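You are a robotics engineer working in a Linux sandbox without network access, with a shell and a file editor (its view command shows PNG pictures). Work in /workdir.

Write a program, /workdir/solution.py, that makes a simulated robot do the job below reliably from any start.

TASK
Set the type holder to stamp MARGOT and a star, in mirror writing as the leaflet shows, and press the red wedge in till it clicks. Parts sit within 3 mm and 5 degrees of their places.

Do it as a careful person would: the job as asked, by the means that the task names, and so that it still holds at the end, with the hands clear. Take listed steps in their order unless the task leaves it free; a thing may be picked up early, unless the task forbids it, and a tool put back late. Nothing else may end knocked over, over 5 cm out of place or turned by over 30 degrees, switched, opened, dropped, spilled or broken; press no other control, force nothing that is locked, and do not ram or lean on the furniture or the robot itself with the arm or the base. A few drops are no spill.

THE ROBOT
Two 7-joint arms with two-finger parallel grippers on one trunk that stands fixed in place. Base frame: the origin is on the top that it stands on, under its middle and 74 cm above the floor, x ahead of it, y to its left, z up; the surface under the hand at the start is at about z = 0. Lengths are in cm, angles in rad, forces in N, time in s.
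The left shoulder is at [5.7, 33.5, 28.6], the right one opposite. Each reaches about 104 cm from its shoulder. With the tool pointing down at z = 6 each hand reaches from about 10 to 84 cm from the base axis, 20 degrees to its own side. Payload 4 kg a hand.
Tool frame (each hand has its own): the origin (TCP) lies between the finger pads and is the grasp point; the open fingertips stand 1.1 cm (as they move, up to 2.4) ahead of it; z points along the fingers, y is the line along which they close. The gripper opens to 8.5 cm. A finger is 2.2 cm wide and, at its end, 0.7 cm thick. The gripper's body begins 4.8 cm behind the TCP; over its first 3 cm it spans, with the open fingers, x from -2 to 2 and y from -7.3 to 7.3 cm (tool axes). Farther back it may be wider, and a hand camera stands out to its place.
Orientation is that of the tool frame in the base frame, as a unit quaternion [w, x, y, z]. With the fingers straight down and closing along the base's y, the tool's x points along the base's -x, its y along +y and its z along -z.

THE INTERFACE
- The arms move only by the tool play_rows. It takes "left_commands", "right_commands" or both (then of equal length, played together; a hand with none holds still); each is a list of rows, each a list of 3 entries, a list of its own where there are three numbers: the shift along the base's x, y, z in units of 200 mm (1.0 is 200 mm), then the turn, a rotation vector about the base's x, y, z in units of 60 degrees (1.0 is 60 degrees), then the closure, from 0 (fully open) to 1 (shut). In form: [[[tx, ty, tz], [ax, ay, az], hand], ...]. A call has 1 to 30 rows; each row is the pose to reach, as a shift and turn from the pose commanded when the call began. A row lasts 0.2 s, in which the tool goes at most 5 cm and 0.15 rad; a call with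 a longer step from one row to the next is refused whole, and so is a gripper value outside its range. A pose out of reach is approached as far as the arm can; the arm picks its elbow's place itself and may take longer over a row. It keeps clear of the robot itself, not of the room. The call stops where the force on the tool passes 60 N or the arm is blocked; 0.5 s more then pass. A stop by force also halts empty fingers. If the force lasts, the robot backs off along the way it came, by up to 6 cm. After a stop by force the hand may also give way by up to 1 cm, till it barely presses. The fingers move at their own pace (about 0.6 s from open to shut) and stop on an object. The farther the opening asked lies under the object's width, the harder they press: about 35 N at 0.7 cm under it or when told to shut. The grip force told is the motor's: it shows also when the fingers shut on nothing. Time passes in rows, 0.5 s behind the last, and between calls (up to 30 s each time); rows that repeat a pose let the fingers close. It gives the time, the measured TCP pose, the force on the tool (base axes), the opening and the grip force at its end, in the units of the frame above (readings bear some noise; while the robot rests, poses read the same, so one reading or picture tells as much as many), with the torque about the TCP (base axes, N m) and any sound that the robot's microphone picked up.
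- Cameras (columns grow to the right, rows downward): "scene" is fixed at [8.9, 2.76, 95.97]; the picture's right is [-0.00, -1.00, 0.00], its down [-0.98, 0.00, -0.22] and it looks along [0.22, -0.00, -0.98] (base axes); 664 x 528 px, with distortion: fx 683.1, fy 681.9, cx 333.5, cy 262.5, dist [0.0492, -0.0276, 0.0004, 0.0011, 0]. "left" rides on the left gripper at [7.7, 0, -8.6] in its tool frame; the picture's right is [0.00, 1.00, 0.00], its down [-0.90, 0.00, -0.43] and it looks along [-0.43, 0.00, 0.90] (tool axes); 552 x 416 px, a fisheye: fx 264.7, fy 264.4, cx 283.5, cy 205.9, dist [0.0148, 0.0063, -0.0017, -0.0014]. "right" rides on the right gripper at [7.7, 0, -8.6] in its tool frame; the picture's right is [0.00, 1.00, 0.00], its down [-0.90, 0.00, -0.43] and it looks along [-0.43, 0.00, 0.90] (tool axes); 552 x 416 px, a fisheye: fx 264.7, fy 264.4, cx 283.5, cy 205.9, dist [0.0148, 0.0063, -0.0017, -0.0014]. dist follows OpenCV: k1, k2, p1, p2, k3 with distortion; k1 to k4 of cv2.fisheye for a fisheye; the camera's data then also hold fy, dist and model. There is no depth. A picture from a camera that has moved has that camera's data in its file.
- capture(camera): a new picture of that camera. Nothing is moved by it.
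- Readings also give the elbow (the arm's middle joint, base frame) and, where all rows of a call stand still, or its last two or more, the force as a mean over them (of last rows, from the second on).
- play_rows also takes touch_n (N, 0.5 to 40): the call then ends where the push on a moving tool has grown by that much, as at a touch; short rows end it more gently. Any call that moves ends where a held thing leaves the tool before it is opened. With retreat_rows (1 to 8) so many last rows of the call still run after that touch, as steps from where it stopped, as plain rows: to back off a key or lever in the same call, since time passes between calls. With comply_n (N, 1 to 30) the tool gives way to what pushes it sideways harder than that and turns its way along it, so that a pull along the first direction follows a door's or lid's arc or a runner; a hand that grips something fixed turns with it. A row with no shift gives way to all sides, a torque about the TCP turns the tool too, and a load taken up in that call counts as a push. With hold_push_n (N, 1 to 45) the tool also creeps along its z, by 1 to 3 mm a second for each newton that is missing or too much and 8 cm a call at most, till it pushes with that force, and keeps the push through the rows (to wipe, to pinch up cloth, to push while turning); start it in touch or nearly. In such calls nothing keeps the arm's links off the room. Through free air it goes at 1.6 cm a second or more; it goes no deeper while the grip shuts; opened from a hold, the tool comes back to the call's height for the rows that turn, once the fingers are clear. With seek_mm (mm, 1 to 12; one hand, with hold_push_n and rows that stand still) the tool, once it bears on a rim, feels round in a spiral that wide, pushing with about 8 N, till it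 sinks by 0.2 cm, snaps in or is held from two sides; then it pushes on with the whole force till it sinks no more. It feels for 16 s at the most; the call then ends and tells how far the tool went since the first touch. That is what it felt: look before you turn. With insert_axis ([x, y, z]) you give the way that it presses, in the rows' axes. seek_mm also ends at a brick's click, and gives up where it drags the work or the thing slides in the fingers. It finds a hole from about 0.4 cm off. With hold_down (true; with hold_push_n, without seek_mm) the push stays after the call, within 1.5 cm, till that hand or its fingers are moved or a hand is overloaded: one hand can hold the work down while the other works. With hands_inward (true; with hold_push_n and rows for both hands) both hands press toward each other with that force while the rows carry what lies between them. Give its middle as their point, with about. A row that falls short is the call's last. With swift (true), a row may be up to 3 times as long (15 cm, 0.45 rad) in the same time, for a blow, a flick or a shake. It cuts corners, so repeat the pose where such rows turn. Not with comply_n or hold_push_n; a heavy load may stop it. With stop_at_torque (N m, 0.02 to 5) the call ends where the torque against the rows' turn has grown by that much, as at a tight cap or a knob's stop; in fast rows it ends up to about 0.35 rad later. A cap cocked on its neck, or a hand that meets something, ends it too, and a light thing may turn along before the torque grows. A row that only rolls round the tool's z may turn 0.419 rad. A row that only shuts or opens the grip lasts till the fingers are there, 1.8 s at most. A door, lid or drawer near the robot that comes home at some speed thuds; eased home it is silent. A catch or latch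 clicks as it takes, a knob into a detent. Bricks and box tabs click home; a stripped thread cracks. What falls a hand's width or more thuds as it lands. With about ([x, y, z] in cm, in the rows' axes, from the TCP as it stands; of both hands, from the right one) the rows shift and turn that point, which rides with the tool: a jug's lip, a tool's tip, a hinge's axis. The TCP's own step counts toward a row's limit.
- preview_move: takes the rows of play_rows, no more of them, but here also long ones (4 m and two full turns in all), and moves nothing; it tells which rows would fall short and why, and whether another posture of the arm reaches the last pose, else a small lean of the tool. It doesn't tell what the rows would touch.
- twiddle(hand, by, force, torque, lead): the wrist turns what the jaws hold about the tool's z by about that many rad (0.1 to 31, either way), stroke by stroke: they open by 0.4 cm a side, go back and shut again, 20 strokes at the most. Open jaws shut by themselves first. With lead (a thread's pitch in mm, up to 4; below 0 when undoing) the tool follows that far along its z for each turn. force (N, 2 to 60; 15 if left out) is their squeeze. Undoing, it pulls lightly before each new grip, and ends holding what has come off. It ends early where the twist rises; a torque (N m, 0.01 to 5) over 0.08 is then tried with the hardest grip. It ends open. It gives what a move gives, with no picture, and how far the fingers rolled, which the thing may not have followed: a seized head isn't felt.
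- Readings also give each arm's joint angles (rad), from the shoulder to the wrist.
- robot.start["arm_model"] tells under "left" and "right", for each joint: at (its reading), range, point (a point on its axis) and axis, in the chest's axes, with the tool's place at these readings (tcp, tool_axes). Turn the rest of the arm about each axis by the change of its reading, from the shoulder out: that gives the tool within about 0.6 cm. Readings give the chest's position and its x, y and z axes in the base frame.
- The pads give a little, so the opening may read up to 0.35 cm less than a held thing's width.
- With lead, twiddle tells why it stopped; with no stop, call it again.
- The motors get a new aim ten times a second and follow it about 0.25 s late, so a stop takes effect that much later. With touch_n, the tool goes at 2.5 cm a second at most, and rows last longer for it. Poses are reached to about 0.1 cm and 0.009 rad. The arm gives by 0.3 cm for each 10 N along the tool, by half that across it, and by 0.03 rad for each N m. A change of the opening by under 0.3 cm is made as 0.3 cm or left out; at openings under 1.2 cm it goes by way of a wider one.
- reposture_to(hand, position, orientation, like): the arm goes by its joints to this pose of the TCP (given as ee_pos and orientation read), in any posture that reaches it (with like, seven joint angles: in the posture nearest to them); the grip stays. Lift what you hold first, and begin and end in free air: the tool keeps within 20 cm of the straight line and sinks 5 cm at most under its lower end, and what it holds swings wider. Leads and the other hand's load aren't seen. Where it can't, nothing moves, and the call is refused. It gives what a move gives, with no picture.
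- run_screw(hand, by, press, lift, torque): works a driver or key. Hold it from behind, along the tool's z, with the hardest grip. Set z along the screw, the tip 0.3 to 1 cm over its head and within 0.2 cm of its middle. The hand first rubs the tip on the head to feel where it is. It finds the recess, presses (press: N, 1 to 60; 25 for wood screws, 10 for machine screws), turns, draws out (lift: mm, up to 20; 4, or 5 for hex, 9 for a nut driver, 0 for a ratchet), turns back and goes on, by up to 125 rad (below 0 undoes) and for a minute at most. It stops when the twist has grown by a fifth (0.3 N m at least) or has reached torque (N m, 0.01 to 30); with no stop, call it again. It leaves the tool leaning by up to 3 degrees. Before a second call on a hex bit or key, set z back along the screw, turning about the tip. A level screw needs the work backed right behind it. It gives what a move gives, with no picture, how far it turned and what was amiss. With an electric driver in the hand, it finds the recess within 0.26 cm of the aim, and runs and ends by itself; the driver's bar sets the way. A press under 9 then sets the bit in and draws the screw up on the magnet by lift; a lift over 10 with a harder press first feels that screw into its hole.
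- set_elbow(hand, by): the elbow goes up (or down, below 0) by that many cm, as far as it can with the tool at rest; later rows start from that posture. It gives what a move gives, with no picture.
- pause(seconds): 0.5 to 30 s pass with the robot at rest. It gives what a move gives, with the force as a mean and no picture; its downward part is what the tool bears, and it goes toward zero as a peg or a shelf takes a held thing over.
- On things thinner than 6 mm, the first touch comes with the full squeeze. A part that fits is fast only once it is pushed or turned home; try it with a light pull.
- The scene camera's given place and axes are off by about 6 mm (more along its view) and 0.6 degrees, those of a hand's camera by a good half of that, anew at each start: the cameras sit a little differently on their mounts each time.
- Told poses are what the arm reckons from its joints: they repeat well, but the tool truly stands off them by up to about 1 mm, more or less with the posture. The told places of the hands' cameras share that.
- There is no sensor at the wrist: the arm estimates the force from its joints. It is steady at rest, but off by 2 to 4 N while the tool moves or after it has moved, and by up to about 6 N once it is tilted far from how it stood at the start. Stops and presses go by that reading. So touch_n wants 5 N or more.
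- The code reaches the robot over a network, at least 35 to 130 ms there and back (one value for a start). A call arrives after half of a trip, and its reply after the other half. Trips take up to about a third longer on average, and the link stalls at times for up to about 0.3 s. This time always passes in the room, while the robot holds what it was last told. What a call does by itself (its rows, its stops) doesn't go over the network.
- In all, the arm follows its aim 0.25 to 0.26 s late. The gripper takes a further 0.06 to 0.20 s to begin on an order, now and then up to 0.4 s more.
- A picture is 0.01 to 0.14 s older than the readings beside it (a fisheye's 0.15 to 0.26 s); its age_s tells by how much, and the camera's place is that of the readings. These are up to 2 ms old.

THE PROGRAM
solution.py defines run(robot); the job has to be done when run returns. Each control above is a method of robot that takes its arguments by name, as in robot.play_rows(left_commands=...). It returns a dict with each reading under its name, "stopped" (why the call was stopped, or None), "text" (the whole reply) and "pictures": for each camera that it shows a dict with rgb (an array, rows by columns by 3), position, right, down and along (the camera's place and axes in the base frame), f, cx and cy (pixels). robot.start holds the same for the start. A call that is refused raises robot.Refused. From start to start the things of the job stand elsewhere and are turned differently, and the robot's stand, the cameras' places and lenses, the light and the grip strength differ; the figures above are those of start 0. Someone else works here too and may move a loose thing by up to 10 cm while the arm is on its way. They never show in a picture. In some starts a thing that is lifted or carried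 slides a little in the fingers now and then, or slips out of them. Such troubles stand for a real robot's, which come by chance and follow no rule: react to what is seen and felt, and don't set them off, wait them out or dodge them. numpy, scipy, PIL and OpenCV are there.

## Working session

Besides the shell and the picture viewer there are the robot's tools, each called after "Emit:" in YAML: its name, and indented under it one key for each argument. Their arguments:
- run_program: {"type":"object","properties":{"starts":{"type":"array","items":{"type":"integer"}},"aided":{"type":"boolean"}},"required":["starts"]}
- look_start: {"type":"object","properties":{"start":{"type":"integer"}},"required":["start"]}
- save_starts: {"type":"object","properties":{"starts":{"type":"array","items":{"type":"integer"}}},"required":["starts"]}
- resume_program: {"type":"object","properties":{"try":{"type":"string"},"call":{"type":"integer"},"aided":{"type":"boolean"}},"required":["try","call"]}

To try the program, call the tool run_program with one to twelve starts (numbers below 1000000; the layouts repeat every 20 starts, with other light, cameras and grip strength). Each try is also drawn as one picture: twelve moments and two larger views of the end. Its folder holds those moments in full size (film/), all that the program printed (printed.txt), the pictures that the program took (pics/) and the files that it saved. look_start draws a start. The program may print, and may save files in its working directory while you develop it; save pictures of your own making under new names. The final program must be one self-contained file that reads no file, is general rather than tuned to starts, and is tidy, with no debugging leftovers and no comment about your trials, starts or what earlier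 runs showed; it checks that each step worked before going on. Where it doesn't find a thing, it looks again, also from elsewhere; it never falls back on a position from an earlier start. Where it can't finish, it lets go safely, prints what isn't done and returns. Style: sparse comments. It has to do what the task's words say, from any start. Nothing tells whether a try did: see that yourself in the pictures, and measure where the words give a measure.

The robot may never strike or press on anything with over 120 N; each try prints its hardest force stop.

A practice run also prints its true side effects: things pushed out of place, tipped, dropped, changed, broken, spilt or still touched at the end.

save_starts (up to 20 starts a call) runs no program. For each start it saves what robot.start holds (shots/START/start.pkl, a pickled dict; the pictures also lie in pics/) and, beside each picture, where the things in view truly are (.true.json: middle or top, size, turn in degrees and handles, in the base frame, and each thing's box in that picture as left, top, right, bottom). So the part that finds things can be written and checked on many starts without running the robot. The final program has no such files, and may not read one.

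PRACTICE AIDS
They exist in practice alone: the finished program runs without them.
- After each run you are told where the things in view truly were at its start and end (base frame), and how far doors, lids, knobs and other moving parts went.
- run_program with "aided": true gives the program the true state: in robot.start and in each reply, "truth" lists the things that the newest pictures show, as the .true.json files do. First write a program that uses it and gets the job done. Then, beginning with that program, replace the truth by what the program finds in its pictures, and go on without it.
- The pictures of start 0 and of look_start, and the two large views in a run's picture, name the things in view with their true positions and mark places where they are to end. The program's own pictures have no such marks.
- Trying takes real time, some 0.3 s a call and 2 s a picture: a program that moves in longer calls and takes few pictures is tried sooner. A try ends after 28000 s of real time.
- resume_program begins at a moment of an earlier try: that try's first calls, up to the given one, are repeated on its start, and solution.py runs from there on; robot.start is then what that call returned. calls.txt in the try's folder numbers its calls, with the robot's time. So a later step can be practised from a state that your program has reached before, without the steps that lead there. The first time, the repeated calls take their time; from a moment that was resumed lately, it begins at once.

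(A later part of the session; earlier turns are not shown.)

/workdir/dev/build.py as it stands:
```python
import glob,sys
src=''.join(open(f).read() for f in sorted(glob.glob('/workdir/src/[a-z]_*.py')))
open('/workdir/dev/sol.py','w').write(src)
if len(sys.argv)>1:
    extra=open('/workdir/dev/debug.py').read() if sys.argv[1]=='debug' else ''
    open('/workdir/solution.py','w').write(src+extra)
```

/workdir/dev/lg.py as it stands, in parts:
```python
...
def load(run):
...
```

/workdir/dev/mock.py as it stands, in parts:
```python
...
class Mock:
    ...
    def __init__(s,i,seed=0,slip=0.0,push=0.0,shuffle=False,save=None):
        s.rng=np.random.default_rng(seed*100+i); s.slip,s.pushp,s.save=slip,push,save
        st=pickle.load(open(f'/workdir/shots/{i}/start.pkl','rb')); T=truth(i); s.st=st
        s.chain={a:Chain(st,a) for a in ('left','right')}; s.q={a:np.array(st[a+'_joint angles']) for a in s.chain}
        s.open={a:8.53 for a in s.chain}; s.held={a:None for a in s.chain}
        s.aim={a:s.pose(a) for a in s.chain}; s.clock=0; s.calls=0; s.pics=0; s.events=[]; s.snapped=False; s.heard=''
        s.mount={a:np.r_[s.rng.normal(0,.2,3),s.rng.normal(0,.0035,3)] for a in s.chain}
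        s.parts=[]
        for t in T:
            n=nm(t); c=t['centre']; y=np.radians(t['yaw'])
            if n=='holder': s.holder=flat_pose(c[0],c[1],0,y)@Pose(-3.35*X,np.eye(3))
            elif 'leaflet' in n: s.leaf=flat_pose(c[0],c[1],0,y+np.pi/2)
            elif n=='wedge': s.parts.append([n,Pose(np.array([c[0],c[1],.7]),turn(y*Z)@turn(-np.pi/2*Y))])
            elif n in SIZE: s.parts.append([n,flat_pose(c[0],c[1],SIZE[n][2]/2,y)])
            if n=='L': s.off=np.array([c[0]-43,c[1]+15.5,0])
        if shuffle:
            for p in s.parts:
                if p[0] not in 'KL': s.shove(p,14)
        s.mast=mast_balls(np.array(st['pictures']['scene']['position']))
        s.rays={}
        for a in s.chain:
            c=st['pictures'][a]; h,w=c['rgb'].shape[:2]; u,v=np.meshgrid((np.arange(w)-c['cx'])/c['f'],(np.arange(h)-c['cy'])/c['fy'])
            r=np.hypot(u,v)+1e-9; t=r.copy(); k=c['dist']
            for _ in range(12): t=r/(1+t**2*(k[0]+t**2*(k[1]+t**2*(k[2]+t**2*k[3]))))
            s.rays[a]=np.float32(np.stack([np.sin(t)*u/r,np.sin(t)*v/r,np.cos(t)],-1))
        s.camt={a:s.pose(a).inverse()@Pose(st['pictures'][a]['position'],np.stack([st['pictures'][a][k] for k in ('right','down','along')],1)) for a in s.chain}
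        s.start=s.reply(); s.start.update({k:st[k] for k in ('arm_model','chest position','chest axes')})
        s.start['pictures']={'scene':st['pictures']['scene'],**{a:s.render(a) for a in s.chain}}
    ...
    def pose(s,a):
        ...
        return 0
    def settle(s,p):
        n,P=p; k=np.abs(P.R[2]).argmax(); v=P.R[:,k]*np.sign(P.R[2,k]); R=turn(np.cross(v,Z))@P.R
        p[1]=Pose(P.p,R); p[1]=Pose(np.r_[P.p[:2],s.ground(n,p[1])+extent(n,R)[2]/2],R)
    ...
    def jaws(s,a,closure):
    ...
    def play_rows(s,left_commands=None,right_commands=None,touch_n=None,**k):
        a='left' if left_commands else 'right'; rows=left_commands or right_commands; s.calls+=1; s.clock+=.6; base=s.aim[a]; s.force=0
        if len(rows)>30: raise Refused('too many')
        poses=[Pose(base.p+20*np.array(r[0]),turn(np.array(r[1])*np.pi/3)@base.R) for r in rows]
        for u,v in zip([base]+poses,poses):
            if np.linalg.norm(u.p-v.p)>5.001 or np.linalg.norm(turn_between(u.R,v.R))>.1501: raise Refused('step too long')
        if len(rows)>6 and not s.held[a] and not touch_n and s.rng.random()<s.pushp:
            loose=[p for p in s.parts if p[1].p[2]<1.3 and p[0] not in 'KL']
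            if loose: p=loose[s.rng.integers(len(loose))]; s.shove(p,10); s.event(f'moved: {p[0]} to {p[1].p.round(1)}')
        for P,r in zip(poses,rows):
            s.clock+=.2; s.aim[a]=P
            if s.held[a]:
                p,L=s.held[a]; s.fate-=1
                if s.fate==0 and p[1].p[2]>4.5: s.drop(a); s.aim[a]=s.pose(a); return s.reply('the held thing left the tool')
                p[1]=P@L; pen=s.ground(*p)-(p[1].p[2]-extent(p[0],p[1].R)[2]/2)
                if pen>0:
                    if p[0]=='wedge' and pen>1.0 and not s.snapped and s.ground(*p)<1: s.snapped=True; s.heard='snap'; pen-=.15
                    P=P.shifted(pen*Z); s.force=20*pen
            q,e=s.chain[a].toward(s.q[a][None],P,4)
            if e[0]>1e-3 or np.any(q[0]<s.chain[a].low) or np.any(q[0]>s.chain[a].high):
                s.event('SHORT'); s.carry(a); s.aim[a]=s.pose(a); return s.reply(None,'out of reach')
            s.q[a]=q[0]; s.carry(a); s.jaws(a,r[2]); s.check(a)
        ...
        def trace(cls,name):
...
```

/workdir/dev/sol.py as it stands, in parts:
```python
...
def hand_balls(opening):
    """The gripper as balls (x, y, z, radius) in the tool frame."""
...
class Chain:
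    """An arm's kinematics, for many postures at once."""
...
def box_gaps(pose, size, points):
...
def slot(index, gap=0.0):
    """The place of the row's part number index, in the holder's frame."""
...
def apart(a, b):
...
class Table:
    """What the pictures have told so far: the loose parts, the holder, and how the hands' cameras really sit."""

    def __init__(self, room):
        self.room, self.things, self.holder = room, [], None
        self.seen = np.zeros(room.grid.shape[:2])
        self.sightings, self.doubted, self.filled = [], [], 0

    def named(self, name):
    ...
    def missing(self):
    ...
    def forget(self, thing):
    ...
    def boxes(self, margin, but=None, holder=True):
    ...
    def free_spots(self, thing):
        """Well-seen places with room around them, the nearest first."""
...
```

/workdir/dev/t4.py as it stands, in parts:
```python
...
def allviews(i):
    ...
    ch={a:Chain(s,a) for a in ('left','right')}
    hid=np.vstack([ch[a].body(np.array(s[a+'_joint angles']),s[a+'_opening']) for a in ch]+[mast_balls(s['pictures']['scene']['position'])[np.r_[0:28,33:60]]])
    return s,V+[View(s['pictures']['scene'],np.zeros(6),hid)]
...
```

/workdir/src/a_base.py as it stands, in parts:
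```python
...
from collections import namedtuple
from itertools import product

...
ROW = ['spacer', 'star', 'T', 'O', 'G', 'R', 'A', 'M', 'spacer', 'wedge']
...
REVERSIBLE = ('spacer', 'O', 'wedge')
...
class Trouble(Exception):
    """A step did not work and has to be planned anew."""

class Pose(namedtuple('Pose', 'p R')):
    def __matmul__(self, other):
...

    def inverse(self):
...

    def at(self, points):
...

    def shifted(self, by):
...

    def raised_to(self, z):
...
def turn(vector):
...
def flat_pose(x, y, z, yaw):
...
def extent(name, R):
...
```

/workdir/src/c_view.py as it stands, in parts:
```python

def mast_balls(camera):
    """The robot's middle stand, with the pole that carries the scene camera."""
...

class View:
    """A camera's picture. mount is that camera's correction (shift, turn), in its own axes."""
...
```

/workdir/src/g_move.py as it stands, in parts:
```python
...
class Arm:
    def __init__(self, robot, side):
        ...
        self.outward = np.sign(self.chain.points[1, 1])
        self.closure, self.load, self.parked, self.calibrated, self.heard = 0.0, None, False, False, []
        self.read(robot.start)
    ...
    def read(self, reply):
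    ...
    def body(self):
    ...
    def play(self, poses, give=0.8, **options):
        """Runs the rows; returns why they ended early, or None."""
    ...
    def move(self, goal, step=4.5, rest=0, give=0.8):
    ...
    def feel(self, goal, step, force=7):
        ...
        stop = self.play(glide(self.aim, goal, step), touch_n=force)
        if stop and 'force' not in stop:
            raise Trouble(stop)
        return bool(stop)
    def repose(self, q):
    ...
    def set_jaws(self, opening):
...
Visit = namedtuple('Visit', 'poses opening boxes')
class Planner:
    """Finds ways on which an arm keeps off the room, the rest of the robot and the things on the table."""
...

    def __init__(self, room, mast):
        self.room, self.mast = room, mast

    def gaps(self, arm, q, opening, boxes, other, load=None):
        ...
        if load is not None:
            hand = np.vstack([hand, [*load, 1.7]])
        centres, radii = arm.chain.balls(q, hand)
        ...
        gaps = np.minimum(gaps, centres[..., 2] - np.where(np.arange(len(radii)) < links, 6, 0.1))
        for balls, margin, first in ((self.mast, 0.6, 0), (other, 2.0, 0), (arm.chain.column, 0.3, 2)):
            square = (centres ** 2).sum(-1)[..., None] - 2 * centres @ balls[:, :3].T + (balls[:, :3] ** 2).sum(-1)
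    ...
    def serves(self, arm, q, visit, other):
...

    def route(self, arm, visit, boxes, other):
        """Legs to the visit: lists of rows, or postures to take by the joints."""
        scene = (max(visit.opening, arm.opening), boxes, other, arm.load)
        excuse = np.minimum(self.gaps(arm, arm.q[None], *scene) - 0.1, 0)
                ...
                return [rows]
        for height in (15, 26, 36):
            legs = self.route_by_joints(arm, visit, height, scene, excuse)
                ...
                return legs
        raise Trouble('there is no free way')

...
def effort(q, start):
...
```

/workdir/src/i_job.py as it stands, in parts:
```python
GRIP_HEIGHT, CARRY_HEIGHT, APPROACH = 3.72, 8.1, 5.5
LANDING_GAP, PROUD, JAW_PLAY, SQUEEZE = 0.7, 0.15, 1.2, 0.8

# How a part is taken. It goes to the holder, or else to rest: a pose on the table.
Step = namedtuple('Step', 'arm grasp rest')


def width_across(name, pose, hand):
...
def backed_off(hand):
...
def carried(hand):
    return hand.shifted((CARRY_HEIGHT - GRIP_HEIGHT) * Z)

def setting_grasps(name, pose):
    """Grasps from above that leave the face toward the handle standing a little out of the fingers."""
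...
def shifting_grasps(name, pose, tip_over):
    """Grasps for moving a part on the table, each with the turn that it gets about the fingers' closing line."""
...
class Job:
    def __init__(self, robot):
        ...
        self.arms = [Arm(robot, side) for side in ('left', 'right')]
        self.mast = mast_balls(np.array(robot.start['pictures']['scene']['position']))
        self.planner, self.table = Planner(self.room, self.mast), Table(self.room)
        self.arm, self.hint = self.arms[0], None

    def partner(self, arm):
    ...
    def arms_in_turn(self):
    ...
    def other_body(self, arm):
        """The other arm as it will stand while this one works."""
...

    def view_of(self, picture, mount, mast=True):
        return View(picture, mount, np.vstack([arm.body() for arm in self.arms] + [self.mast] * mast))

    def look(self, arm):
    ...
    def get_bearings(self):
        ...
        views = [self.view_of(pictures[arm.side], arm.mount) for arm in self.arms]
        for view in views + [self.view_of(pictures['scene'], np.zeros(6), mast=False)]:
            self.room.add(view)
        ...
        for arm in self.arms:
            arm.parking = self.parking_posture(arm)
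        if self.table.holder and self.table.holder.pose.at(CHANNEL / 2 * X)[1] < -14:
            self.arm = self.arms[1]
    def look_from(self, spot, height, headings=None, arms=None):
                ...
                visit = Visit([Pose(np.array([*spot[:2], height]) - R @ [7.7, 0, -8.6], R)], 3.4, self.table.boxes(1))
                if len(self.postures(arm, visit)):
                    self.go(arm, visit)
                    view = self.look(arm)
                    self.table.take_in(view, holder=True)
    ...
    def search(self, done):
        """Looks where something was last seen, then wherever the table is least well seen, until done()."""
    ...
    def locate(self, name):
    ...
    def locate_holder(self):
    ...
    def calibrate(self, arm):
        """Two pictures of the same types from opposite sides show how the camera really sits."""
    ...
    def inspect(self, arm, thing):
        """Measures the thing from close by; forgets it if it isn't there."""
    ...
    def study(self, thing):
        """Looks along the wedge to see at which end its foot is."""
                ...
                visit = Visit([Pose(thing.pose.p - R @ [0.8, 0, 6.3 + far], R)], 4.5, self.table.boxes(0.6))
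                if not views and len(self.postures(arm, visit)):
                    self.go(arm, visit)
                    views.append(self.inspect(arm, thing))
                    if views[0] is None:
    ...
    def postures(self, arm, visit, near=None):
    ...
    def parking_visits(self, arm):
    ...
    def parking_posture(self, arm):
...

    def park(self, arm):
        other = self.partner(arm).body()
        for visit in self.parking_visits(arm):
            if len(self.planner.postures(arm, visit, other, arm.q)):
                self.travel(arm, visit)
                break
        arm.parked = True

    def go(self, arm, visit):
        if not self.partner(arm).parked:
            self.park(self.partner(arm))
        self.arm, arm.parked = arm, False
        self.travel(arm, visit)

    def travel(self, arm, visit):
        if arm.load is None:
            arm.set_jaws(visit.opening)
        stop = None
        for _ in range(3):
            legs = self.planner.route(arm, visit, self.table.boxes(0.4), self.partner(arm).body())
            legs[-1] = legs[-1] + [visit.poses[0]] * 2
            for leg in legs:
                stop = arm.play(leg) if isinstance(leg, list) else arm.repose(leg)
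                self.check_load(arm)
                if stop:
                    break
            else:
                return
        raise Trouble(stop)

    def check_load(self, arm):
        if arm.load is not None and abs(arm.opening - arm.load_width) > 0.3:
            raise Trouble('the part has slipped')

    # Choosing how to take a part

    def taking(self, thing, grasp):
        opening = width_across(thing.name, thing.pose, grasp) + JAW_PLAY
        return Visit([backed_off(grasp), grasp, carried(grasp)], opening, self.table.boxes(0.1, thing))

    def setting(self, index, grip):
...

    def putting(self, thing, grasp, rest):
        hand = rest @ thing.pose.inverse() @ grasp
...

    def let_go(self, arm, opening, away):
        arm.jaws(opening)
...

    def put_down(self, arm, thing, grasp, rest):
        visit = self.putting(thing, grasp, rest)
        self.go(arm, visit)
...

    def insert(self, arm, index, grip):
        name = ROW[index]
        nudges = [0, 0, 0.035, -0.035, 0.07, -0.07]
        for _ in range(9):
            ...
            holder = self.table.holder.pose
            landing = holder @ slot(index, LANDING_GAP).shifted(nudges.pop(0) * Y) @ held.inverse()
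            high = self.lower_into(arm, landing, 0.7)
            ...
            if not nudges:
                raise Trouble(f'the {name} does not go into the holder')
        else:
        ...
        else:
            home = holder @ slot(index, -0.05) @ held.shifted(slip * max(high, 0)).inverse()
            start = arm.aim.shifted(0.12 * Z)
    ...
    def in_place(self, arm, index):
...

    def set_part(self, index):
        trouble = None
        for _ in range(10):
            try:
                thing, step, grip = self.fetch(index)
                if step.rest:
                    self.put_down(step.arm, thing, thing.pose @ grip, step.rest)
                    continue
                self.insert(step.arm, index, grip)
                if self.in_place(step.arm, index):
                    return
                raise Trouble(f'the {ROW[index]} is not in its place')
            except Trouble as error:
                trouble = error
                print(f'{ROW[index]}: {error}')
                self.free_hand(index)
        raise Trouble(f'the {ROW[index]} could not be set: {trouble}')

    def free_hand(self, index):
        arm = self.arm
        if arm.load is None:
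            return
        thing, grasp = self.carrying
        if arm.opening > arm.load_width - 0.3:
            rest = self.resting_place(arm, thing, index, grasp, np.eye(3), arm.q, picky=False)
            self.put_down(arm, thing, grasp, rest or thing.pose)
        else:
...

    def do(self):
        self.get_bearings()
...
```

View /workdir/dev/a.png

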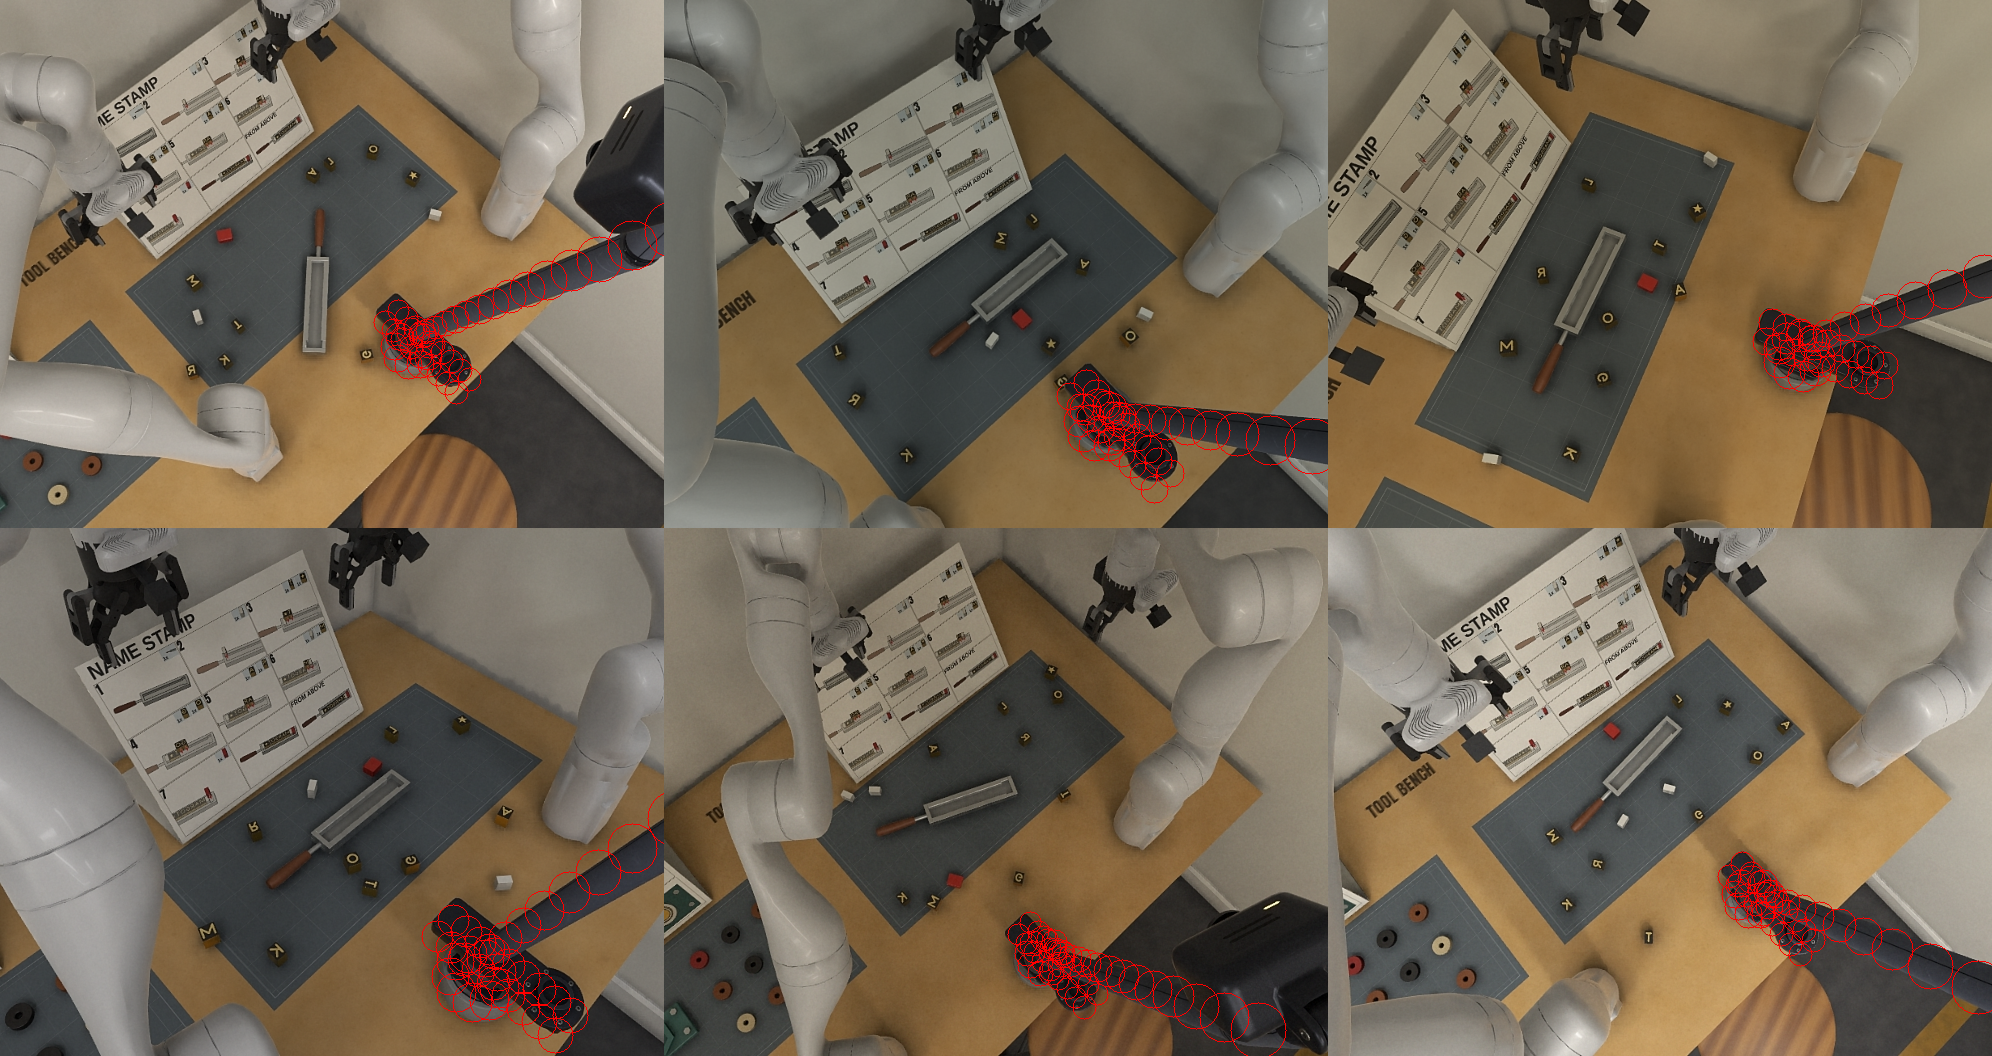

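```bash
cd /workdir/src; python3 - <<'E'
import re
def sub(f,a,b,n=1):
    s=open(f).read(); assert a in s,(f,a); open(f,'w').write(s.replace(a,b) if n==0 else s.replace(a,b,n))
s=open('c_view.py').read()
i,j=s.index('def mast_balls'),s.index('class View')
s=s[:i]+'''# The robot's middle stand: foot, bracket, the pole that leans back, and its head.
MAST = np.array([(3.2 * np.cos(a), 3.2 * np.sin(a), 2.2, 2.6) for a in np.arange(0, 6.2, 0.7)] +
                [(x, y, 8.0, 2.1) for x in np.arange(-11.2, 6, 2.1) for y in (-1.6, 1.6)] +
                [(-0.23 * z, 0, 9.5 + z, 2.6) for z in np.arange(0, 72, 2.6)] + [(-12, 0, 92, 14)])


'''+s[j:]
open('c_view.py','w').write(s)
sub('a_base.py','''class Pose(''','''class Blocked(Trouble):
    """The arm can't do a step in the way that was chosen."""


class Pose(''')
sub('g_move.py','''    def __init__(self, room, mast):
        self.room, self.mast = room, mast
''','''    def __init__(self, room):
        self.room = room
''')
sub('g_move.py','(self.mast, 0.6, 0)','(MAST, 0.6, 0)')
sub('g_move.py','''        if stop:
            raise Trouble(stop)

    def feel''','''        if stop:
            raise Blocked(stop)

    def feel''')
sub('g_move.py','''        if stop and 'force' not in stop:
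            raise Trouble(stop)''','''        if stop and 'force' not in stop:
            raise Blocked(stop)''')
sub('g_move.py',"raise Trouble('there is no free way')","raise Blocked('there is no free way')")
sub('g_move.py',"for height in (15, 26, 36):","for height in (15, 26, 11, 36, 0):")
sub('g_move.py','''    def route(self, arm, visit, boxes, other):''','''    def strain(self, arm, q, other):
        """Grows as the arm's links come near anything."""
        return max(4 - self.gaps(arm, q[None], 3.4, [], other)[0, :len(Chain.LINKS)].min(), 0) / 2

    def route(self, arm, visit, boxes, other):''')
sub('g_move.py',"scene = (max(visit.opening, arm.opening), boxes, other, arm.load)","scene = (arm.opening if arm.load else visit.opening, boxes, other, arm.load)")
sub('g_move.py',"np.vstack([hand, [*load, 1.7]])","np.vstack([hand, [*load.grip.inverse().p, 1.7]])")
sub('g_move.py',"self.closure, self.load, self.parked, self.calibrated, self.heard = 0.0, None, False, False, []","self.closure, self.load, self.heard = 0.0, None, []\n        self.parking, self.parked, self.calibrated = None, False, False")
sub('i_job.py','''# How a part is taken. It goes to the holder, or else to rest: a pose on the table.
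Step = namedtuple('Step', 'arm grasp rest')
''','''# The hand's pose in the base frame and in the part's. The part goes to rest, a pose on the table, or else to the holder.
Step = namedtuple('Step', 'arm grasp grip rest')
Load = namedtuple('Load', 'thing grip width')
''')
sub('i_job.py','''        self.mast = mast_balls(np.array(robot.start['pictures']['scene']['position']))
        self.planner, self.table = Planner(self.room, self.mast), Table(self.room)
        self.arm, self.hint = self.arms[0], None''','''        self.planner, self.table = Planner(self.room), Table(self.room)
        self.arm, self.hint, self.failed = self.arms[0], None, []''')
sub('i_job.py','''    def view_of(self, picture, mount, mast=True):
        return View(picture, mount, np.vstack([arm.body() for arm in self.arms] + [self.mast] * mast))''','''    def view_of(self, picture, mount):
        return View(picture, mount, np.vstack([arm.body() for arm in self.arms] + [MAST[:-1]]))''')
sub('i_job.py',"np.zeros(6), mast=False)","np.zeros(6))")
sub('i_job.py','''                if len(self.postures(arm, visit)):
                    self.go(arm, visit)
                    view = self.look(arm)''','''                if self.try_to_go(arm, visit):
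                    view = self.look(arm)''')
sub('i_job.py','''                if not views and len(self.postures(arm, visit)):
                    self.go(arm, visit)
''','''                if not views and self.try_to_go(arm, visit):
''')
s=open('i_job.py').read()
i,j=s.index('    def park(self'),s.index('    # Choosing how')
s=s[:i]+'''    def park(self, arm):
        for visit in self.parking_visits(arm):
            if len(self.planner.postures(arm, visit, self.partner(arm).body(), arm.q)):
                with suppress(Blocked):
                    self.travel(arm, visit)
                    break
        arm.parked = True

    def go(self, arm, visit):
        if not self.partner(arm).parked:
            self.park(self.partner(arm))
        self.arm, arm.parked = arm, False
        self.travel(arm, visit)

    def try_to_go(self, arm, visit):
        if len(self.postures(arm, visit)):
            with suppress(Blocked):
                self.go(arm, visit)
                return True
        return False

    def travel(self, arm, visit):
        stop = None
        for _ in range(3):
            legs = self.planner.route(arm, visit, self.table.boxes(0.4), self.partner(arm).body())
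            if not arm.load:
                arm.set_jaws(visit.opening)
                if arm.opening > visit.opening + 1.5:
                    arm.jaws(visit.opening)
            legs[-1] += [visit.poses[0]] * 2
            for leg in legs:
                stop = arm.play(leg) if isinstance(leg, list) else arm.repose(leg)
                self.check_load(arm)
                if stop:
                    break
            else:
                return
        raise Blocked(stop)

    def check_load(self, arm):
        if arm.load and abs(arm.opening - arm.load.width) > 0.3:
            raise Trouble('the part has slipped')

'''+s[j:]
i,j=s.index('    def putting(self'),s.index('    def let_go(')
s=s[:i]+'''    def putting(self, thing, grip, rest):
        hand = rest @ grip
        opening = width_across(thing.name, rest, hand) + JAW_PLAY
        return Visit([carried(hand), hand, backed_off(hand)], opening, self.table.boxes(0.3, thing))

    def has_failed(self, arm, grasp, direct):
        return any(step.arm is arm and (step.rest is None) == direct and np.sum(step.grasp.R * grasp.R) > 2.95
                   and apart(step.grasp.p, grasp.p) < 2 for step in self.failed)

    def direct_step(self, thing, index):
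        """The easiest way for one hand to take the thing and set it."""
        options = []
        for arm, (grasp, grip) in product(self.arms, setting_grasps(thing.name, thing.pose)):
            taking = [] if self.has_failed(arm, grasp, True) else self.postures(arm, self.taking(thing, grasp))
            setting = self.postures(arm, self.setting(index, grip), taking[0]) if len(taking) else []
            if len(setting):
                strain = sum(self.planner.strain(arm, q[0], self.other_body(arm)) for q in (taking, setting))
                cost = effort(taking[0], arm.q) + effort(setting[0], taking[0]) + strain + 2.5 * (arm is not self.arm)
                options.append((cost, Step(arm, grasp, grip, None)))
        return min(options, key=lambda option: option[0])[1] if options else None

    def shifting_step(self, thing, index, tip_over):
        for (grasp, swing), arm in product(shifting_grasps(thing.name, thing.pose, tip_over), self.arms_in_turn()):
            taking = [] if self.has_failed(arm, grasp, False) else self.postures(arm, self.taking(thing, grasp))
            grip = thing.pose.inverse() @ grasp
            for rest in self.resting_places(arm, thing, grip, swing, taking[0]) if len(taking) else []:
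                if self.can_go_on(thing, rest, index):
                    return Step(arm, grasp, grip, rest)
        return None

    def resting_places(self, arm, thing, grip, swing, near):
        spots = self.table.free_spots(thing)
        for spot, yaw in product(spots[np.r_[:min(len(spots), 3), 3:len(spots):5]], (0, 0.8, -0.8, 1.6, -1.6, 3.1)):
            R = turn(yaw * Z) @ swing @ thing.pose.R
            rest = Pose(spot + extent(thing.name, R)[2] / 2 * Z, R)
            if len(self.postures(arm, self.putting(thing, grip, rest), near)):
                yield rest

    def can_go_on(self, thing, rest, index):
        before, thing.pose = thing.pose, rest
        if thing.upright:
            fine = self.direct_step(thing, index) is not None
        else:
            grasp, _ = next(shifting_grasps(thing.name, rest, True))
            fine = any(len(self.postures(arm, self.taking(thing, grasp))) for arm in self.arms)
        thing.pose = before
        return fine

    def choose(self, thing, index):
        step = self.direct_step(thing, index) if thing.upright else self.shifting_step(thing, index, True)
        step = step or self.shifting_step(thing, index, False)
        if step is None:
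            self.failed.clear()
            raise Trouble(f'the {thing.name} is out of reach')
        return step

    # Handling

    def advance(self, index):
        """Does the next step toward setting the row's part; returns whether it has been set."""
        name = ROW[index]
        self.locate_holder()
        thing = self.locate(name)
        if name == 'wedge' and not thing.studied:
            self.study(thing)
            return False
        step = self.choose(thing, index)
        if not step.arm.calibrated:
            self.calibrate(step.arm)
            return False
        try:
            if not self.take(thing, step):
                return False
            if step.rest:
                self.put_down(step.arm, step.rest)
                return False
            self.insert(step.arm, index)
        except Blocked:
            self.failed.append(step)
            raise
        if not self.in_place(step.arm, index):
            raise Trouble(f'the {name} is not in its place')
        return True

    def take(self, thing, step):
        """Takes the thing up, unless a last look shows that the plan no longer suits."""
        arm, planned = step.arm, thing.pose
        self.go(arm, self.taking(thing, step.grasp))
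        if not self.inspect(arm, thing):
            return False
        flips = (0, np.pi) if thing.name in REVERSIBLE and thing.upright else (0,)
        change = min((thing.pose @ flat_pose(0, 0, 0, flip) @ planned.inverse() for flip in flips),
                     key=lambda pose: -np.trace(pose.R))
        grasp = change @ step.grasp
        visit = self.taking(thing, grasp)
        if apart(thing.pose.p, planned.p) > 1.2 or np.trace(change.R) < 2.94 or not self.planner.serves(
                arm, arm.q[None], Visit([arm.aim] + visit.poses, *visit[1:]), self.other_body(arm))[0]:
            return False
        thing.pose = grasp @ step.grip.inverse()
        self.grab(arm, thing, grasp)
        return True

    def grab(self, arm, thing, grasp):
        width = width_across(thing.name, thing.pose, grasp)
        along = grasp.R[:, 2]
        arm.move(grasp.shifted(-2.2 * along), 1.7)
        thing.mark = object()
        if arm.feel(grasp, 0.45, 9):
            arm.move(backed_off(grasp), 2)
            raise Blocked('the fingers met something')
        arm.jaws(width - SQUEEZE)
        if abs(arm.opening - width) > 0.13:
            found = arm.opening
            arm.jaws(width + JAW_PLAY)
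            arm.move(backed_off(grasp), 2)
            thing.studied = False
            raise Trouble(f'the jaws found {found:.2f} cm instead of {width:.2f}')
        arm.load = Load(thing, thing.pose.inverse() @ grasp, width)
        self.table.forget(thing)
        arm.move(carried(grasp), 1.5)
        self.check_load(arm)

'''+s[j:]
s=s.replace('''    def put_down(self, arm, thing, grasp, rest):
        visit = self.putting(thing, grasp, rest)''','''    def put_down(self, arm, rest):
        thing = arm.load.thing
        visit = self.putting(thing, arm.load.grip, rest)''')
s=s.replace('''    def insert(self, arm, index, grip):
        name = ROW[index]''','''    def insert(self, arm, index):
        name, grip = ROW[index], arm.load.grip''')
s=s.replace("raise Trouble(f'the {name} does not go into the holder')","raise Blocked(f'the {name} does not go into the holder')")
s=s.replace("slot(index, -0.05)","slot(index, -0.15 if ROW[index + 1] == 'wedge' else -0.03)")
i,j=s.index('    def set_part('),s.index('    def do(self')
s=s[:i]+'''    def set_part(self, index):
        troubles = 0
        for _ in range(30):
            try:
                if self.advance(index):
                    return
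            except Trouble as error:
                print(f'{ROW[index]}: {error}')
                self.free_hand()
                troubles += 1
                if troubles == 4:
                    break
        raise Trouble(f'the {ROW[index]} could not be set')

    def free_hand(self):
        arm = self.arm
        if not arm.load:
            return
        thing, grip, width = arm.load
        if arm.opening > width - 0.3:
            self.put_down(arm, next(self.resting_places(arm, thing, grip, np.eye(3), arm.q), thing.pose))
        else:
            arm.load, self.hint = None, arm.pose.p
            arm.move(arm.aim.raised_to(CARRY_HEIGHT))

'''+s[j:]
open('i_job.py','w').write(s)
sub('a_base.py','from itertools import product','from contextlib import suppress\nfrom itertools import product')
sub('../dev/mock.py',"s.mast=mast_balls(np.array(st['pictures']['scene']['position']))","s.mast=MAST")
sub('../dev/mock.py',"                p[1]=P@L; pen=","                s.push_row(p,P@L); p[1]=P@L; pen=")
sub('../dev/mock.py',"    def settle(s,p):",'''    def push_row(s,p,P):
        h=s.holder.inverse()@P; e=extent(p[0],h.R)/2; b=s.holder.inverse().at(p[1].p)
        if not(0<b[0]<17.2 and abs(b[1])<.3 and b[2]-e[2]<1.9): return
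        row=sorted((o for o in s.parts if o is not p and abs(s.holder.inverse().at(o[1].p)[1])<.5 and 0<s.holder.inverse().at(o[1].p)[0]<b[0]),key=lambda o:-s.holder.inverse().at(o[1].p)[0])
        face=h.p[0]-e[0]; u=s.holder.R[:,0]
        for o in row:
            g=s.holder.inverse()@o[1]; w=extent(o[0],g.R)[0]/2; over=max(g.p[0]+w-face,0); o[1]=o[1].shifted(-over*u); face=g.p[0]-over-w
        if face<0: s.holder=s.holder.shifted(face*u)
    def settle(s,p):''')
sub('../dev/t3.py',"mast_balls(s['pictures']['scene']['position'])","MAST[:-1]")
sub('../dev/t4.py',"mast_balls(s['pictures']['scene']['position'])[np.r_[0:28,33:60]]","MAST[:-1]")
E
cd ../dev; cat > all.sh <<'E'
#!/bin/bash
# all.sh [mock options]
cd /workdir/dev; python3 build.py
python3 mock.py 0 2 4 6 8 10 12 14 16 18 "$@" > /tmp/ma.txt 2>&1 &
python3 mock.py 1 3 5 7 9 11 13 15 17 19 "$@" > /tmp/mb.txt 2>&1; wait
cat /tmp/ma.txt /tmp/mb.txt | grep -v -E '^(=== |The row is set)' | cut -c1-200
E
chmod +x all.sh; ./all.sh
```

```text
RESULT 0 OK clock 260 calls 182 pics 39 reposes 1 cpu 28 hits 0
RESULT 2 OK clock 289 calls 199 pics 40 reposes 5 cpu 29 hits 0
RESULT 4 OK clock 502 calls 289 pics 48 reposes 20 cpu 49 hits 0
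star: there is no free way
RESULT 6 OK clock 394 calls 247 pics 47 reposes 7 cpu 43 hits 0
RESULT 8 OK clock 320 calls 203 pics 41 reposes 3 cpu 34 hits 0
RESULT 10 OK clock 291 calls 194 pics 42 reposes 3 cpu 28 hits 0
RESULT 12 OK clock 303 calls 202 pics 42 reposes 5 cpu 29 hits 0
   [mock 1] HIT leaflet: -1.1 ball 10
G: the G is out of reach
G: the G is out of reach
G: the G is out of reach
G: the G is out of reach
Not done: G, R, A, M, spacer, wedge (the G could not be set).
RESULT 14 FAIL [('G', array([ -5.77, -17.8 ,  -0.8 ]), array([-0.12, -0.12,  1.  ])), ('R', array([-34.27,   2.1 ,  -0.8 ]), array([0.29, 0.29, 1.  ]))] False clock 102 calls 70 pics 17 reposes 0 cpu 
RESULT 16 OK clock 340 calls 200 pics 41 reposes 5 cpu 27 hits 0
wedge: the wedge does not go into the holder
wedge: the wedge does not go into the holder
wedge: the wedge does not go into the holder
wedge: the wedge does not go into the holder
Not done: wedge (the wedge could not be set).
RESULT 18 FAIL [('wedge', array([-18.29,  -7.69,  -0.8 ]), array([-0.77, -0.77,  1.  ]))] False clock 562 calls 392 pics 72 reposes 7 cpu 43 hits 0
RESULT 1 OK clock 298 calls 189 pics 40 reposes 0 cpu 31 hits 0
wedge: there is no free way
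RESULT 3 OK clock 415 calls 249 pics 47 reposes 5 cpu 41 hits 0
RESULT 5 OK clock 366 calls 217 pics 42 reposes 11 cpu 37 hits 0
RESULT 7 OK clock 316 calls 206 pics 42 reposes 7 cpu 27 hits 0
RESULT 9 OK clock 341 calls 200 pics 41 reposes 3 cpu 31 hits 0
RESULT 11 OK clock 374 calls 248 pics 47 reposes 8 cpu 42 hits 0
RESULT 13 OK clock 297 calls 188 pics 40 reposes 3 cpu 26 hits 0
RESULT 15 OK clock 327 calls 208 pics 42 reposes 5 cpu 24 hits 0
RESULT 17 OK clock 325 calls 205 pics 41 reposes 2 cpu 26 hits 0
RESULT 19 OK clock 307 calls 204 pics 42 reposes 8 cpu 26 hits 0
```

```bash
cd /workdir/src; python3 - <<'E'
def sub(f,a,b,n=1):
    s=open(f).read(); assert a in s,(f,a); open(f,'w').write(s.replace(a,b,n))
sub('i_job.py','''                if arm.opening > visit.opening + 1.5:
                    arm.jaws(visit.opening)
''','')
sub('i_job.py','''            arm.parking = self.parking_posture(arm)
''','''            with suppress(Blocked):
                self.travel(arm, Visit([arm.aim.raised_to(34)], arm.opening, []))
            arm.jaws(3.4)
            arm.parking = self.parking_posture(arm)
''')
E
cd ../dev; python3 build.py; cat > dbg2.py <<'E'
from mock import *
np.set_printoptions(precision=2,suppress=True,linewidth=200)
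m=Mock(14); j=Job(m); j.get_bearings(); j.search(lambda: not j.table.missing())
G=j.table.named('G')[0]; print(G.pose.p)
j.table.things=[t for t in j.table.things if t.name not in ('star','spacer','T','O')]
for grasp,sw in shifting_grasps('G',G.pose,False):
    v=j.taking(G,grasp); H=hand_balls(v.opening); out=[]
    for P in v.poses:
        c=P.at(H[:,:3]); g=(np.linalg.norm(c[:,None]-MAST[:,:3],axis=-1)-MAST[:,3]).min(1)-H[:,3]; t=c[:,2]-H[:,3]
        b=np.min([box_gaps(p,s,c) for p,s in v.boxes],0)-H[:,3]
        out.append(f'mast {g.min():.1f}/{g.argmin()} tab {t.min():.1f} box {b.min():.1f}')
    print(grasp.R[:,2],grasp.R[:,0],out,[len(j.postures(a,v)) for a in j.arms])
E
python3 dbg2.py; python3 mock.py 18 -v 2>&1 | grep -n -A12 'insert left 9\|insert right 9' | head -40
```

```text
[8.26 0.46 1.25]
[ 0.  0. -1.] [ 0.99 -0.12  0.  ] ['mast -0.8/3 tab 6.7 box 11.3', 'mast -1.3/7 tab 1.2 box 9.8', 'mast -1.0/5 tab 5.6 box 10.8'] [0, 0]
[ 0.  0. -1.] [-0.99  0.12  0.  ] ['mast -2.0/32 tab 6.7 box 11.3', 'mast -2.8/32 tab 1.2 box 9.9', 'mast -2.4/32 tab 5.6 box 10.8'] [0, 0]
[ 0.  0. -1.] [0.12 0.99 0.  ] ['mast -1.7/19 tab 6.7 box 10.2', 'mast -2.8/25 tab 1.2 box 6.9', 'mast -2.1/21 tab 5.6 box 9.6'] [0, 0]
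[ 0.  0. -1.] [-0.12 -0.99  0.  ] ['mast -1.7/3 tab 6.7 box 10.2', 'mast -2.8/10 tab 1.2 box 6.9', 'mast -2.1/5 tab 5.6 box 9.6'] [0, 0]
[ 0.26 -0.03 -0.97] [ 0.96 -0.12  0.26] ['mast -2.3/3 tab 6.3 box 12.7', 'mast -2.0/30 tab 1.0 box 10.0', 'mast -1.7/5 tab 5.4 box 11.0'] [0, 0]
[-0.26  0.03 -0.97] [-0.96  0.12  0.26] ['mast 0.9/17 tab 6.3 box 9.8', 'mast -0.1/23 tab 1.0 box 8.6', 'mast -0.3/19 tab 5.4 box 10.7'] [0, 0]
[ 0.03  0.26 -0.97] [0.12 0.96 0.26] ['mast -2.1/18 tab 6.3 box 10.2', 'mast -2.3/25 tab 1.0 box 6.9', 'mast -1.7/20 tab 5.4 box 9.6'] [0, 0]
[-0.03 -0.26 -0.97] [-0.12 -0.96  0.26] ['mast -1.7/4 tab 6.3 box 10.2', 'mast -2.3/10 tab 1.0 box 6.9', 'mast -2.2/5 tab 5.4 box 9.6'] [0, 0]
[-0.26  0.03 -0.97] [ 0.96 -0.12 -0.26] ['mast 0.9/0 tab 6.3 box 9.8', 'mast -0.1/7 tab 1.0 box 7.0', 'mast -0.3/3 tab 5.4 box 10.7'] [0, 0]
[ 0.26 -0.03 -0.97] [-0.96  0.12 -0.26] ['mast -4.3/29 tab 6.3 box 12.7', 'mast -4.2/29 tab 1.0 box 10.0', 'mast -4.2/29 tab 5.4 box 11.0'] [0, 0]
[-0.03 -0.26 -0.97] [ 0.12  0.96 -0.26] ['mast -1.7/18 tab 6.3 box 10.2', 'mast -2.3/25 tab 1.0 box 6.9', 'mast -2.2/21 tab 5.4 box 9.6'] [0, 0]
[ 0.03  0.26 -0.97] [-0.12 -0.96 -0.26] ['mast -2.1/4 tab 6.3 box 10.2', 'mast -2.3/10 tab 1.0 box 6.9', 'mast -1.7/6 tab 5.4 box 9.6'] [0, 0]
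[ 0.5  -0.06 -0.87] [ 0.86 -0.11  0.5 ] ['mast -5.0/34 tab 5.6 box 13.9', 'mast -5.2/34 tab 0.8 box 10.2', 'mast -4.4/34 tab 5.2 box 11.2'] [0, 0]
[-0.5   0.06 -0.87] [-0.86  0.11  0.5 ] ['mast 2.4/17 tab 5.6 box 8.3', 'mast 1.3/23 tab 0.8 box 7.1', 'mast 0.1/19 tab 5.2 box 9.9'] [0, 0]
[ 0.06  0.5  -0.87] [0.11 0.86 0.5 ] ['mast -1.7/19 tab 5.5 box 10.1', 'mast -2.1/25 tab 0.8 box 6.8', 'mast -2.2/20 tab 5.1 box 9.5'] [0, 0]
[-0.06 -0.5  -0.87] [-0.11 -0.86  0.5 ] ['mast -0.3/4 tab 5.5 box 10.2', 'mast -1.1/8 tab 0.8 box 6.9', 'mast -2.2/6 tab 5.1 box 9.5'] [0, 0]
[-0.5   0.06 -0.87] [ 0.86 -0.11 -0.5 ] ['mast 2.4/0 tab 5.6 box 8.0', 'mast 1.3/7 tab 0.8 box 3.7', 'mast 0.1/3 tab 5.2 box 7.9'] [0, 0]
[ 0.5  -0.06 -0.87] [-0.86  0.11 -0.5 ] ['mast -5.0/34 tab 5.6 box 13.9', 'mast -5.2/34 tab 0.8 box 10.2', 'mast -4.4/34 tab 5.2 box 11.2'] [0, 0]
[-0.06 -0.5  -0.87] [ 0.11  0.86 -0.5 ] ['mast -0.3/18 tab 5.5 box 10.2', 'mast -1.1/22 tab 0.8 box 6.9', 'mast -2.2/20 tab 5.1 box 9.5'] [0, 0]
[ 0.06  0.5  -0.87] [-0.11 -0.86 -0.5 ] ['mast -1.7/3 tab 5.5 box 10.1', 'mast -2.1/10 tab 0.8 box 6.8', 'mast -2.2/6 tab 5.1 box 9.5'] [0, 0]
[ 0.7  -0.09 -0.71] [ 0.7  -0.09  0.71] ['mast -2.9/9 tab 4.5 box 14.9', 'mast -4.6/30 tab 0.6 box 10.4', 'mast -4.8/31 tab 4.9 box 11.5'] [0, 0]
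[-0.7   0.09 -0.71] [-0.7   0.09  0.71] ['mast 4.0/17 tab 4.5 box 6.0', 'mast 1.9/17 tab 0.6 box 4.6', 'mast 0.3/17 tab 4.9 box 8.5'] [0, 0]
[ 0.09  0.7  -0.71] [0.09 0.7  0.71] ['mast -0.0/19 tab 4.4 box 9.9', 'mast -1.0/24 tab 0.5 box 6.5', 'mast -2.4/24 tab 4.9 box 9.3'] [0, 0]
[-0.09 -0.7  -0.71] [-0.09 -0.7   0.71] ['mast 1.2/2 tab 4.4 box 10.2', 'mast 0.1/9 tab 0.5 box 6.9', 'mast -1.9/6 tab 4.9 box 9.4'] [0, 0]
76:  > insert left 9 call 192 pic 40
77-  > lower_into left call 194 pic 41
78-The row is set and the wedge has clicked.
79-  > park left call 203 pic 42
80-RESULT 18 OK clock 322 calls 204 pics 42 reposes 3 cpu 34 hits 0
```

```bash
cd /workdir/src; python3 - <<'E'
def sub(f,a,b,n=1):
    s=open(f).read(); assert a in s,(f,a); open(f,'w').write(s.replace(a,b,n))
sub('i_job.py',"return hand.shifted((CARRY_HEIGHT - GRIP_HEIGHT) * Z)","return hand.shifted((CARRY_HEIGHT - GRIP_HEIGHT) * Z - hand.R[:, 2] * [4, 4, 0])")
sub('i_job.py',"nudges = [0, 0, 0.035, -0.035, 0.07, -0.07]","nudges = [0 * Y, 0 * Y, 0.04 * Y, -0.04 * Y, 0.08 * Y - 0.12 * X, -0.08 * Y - 0.12 * X]")
sub('i_job.py',"nudges.pop(0) * Y","nudges.pop(0)")
sub('i_job.py',"if troubles == 4:","if troubles == 3:")
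E
cd ../dev; python3 build.py debug; python3 mock.py 14 | tail -3
```

```text
wedge: there is no free way
Not done: wedge (the wedge could not be set).
RESULT 14 FAIL [('wedge', array([-7.24, -6.1 , -1.2 ]), array([-0., -1.,  0.]))] False clock 469 calls 362 pics 66 reposes 1 cpu 59 hits 0
```

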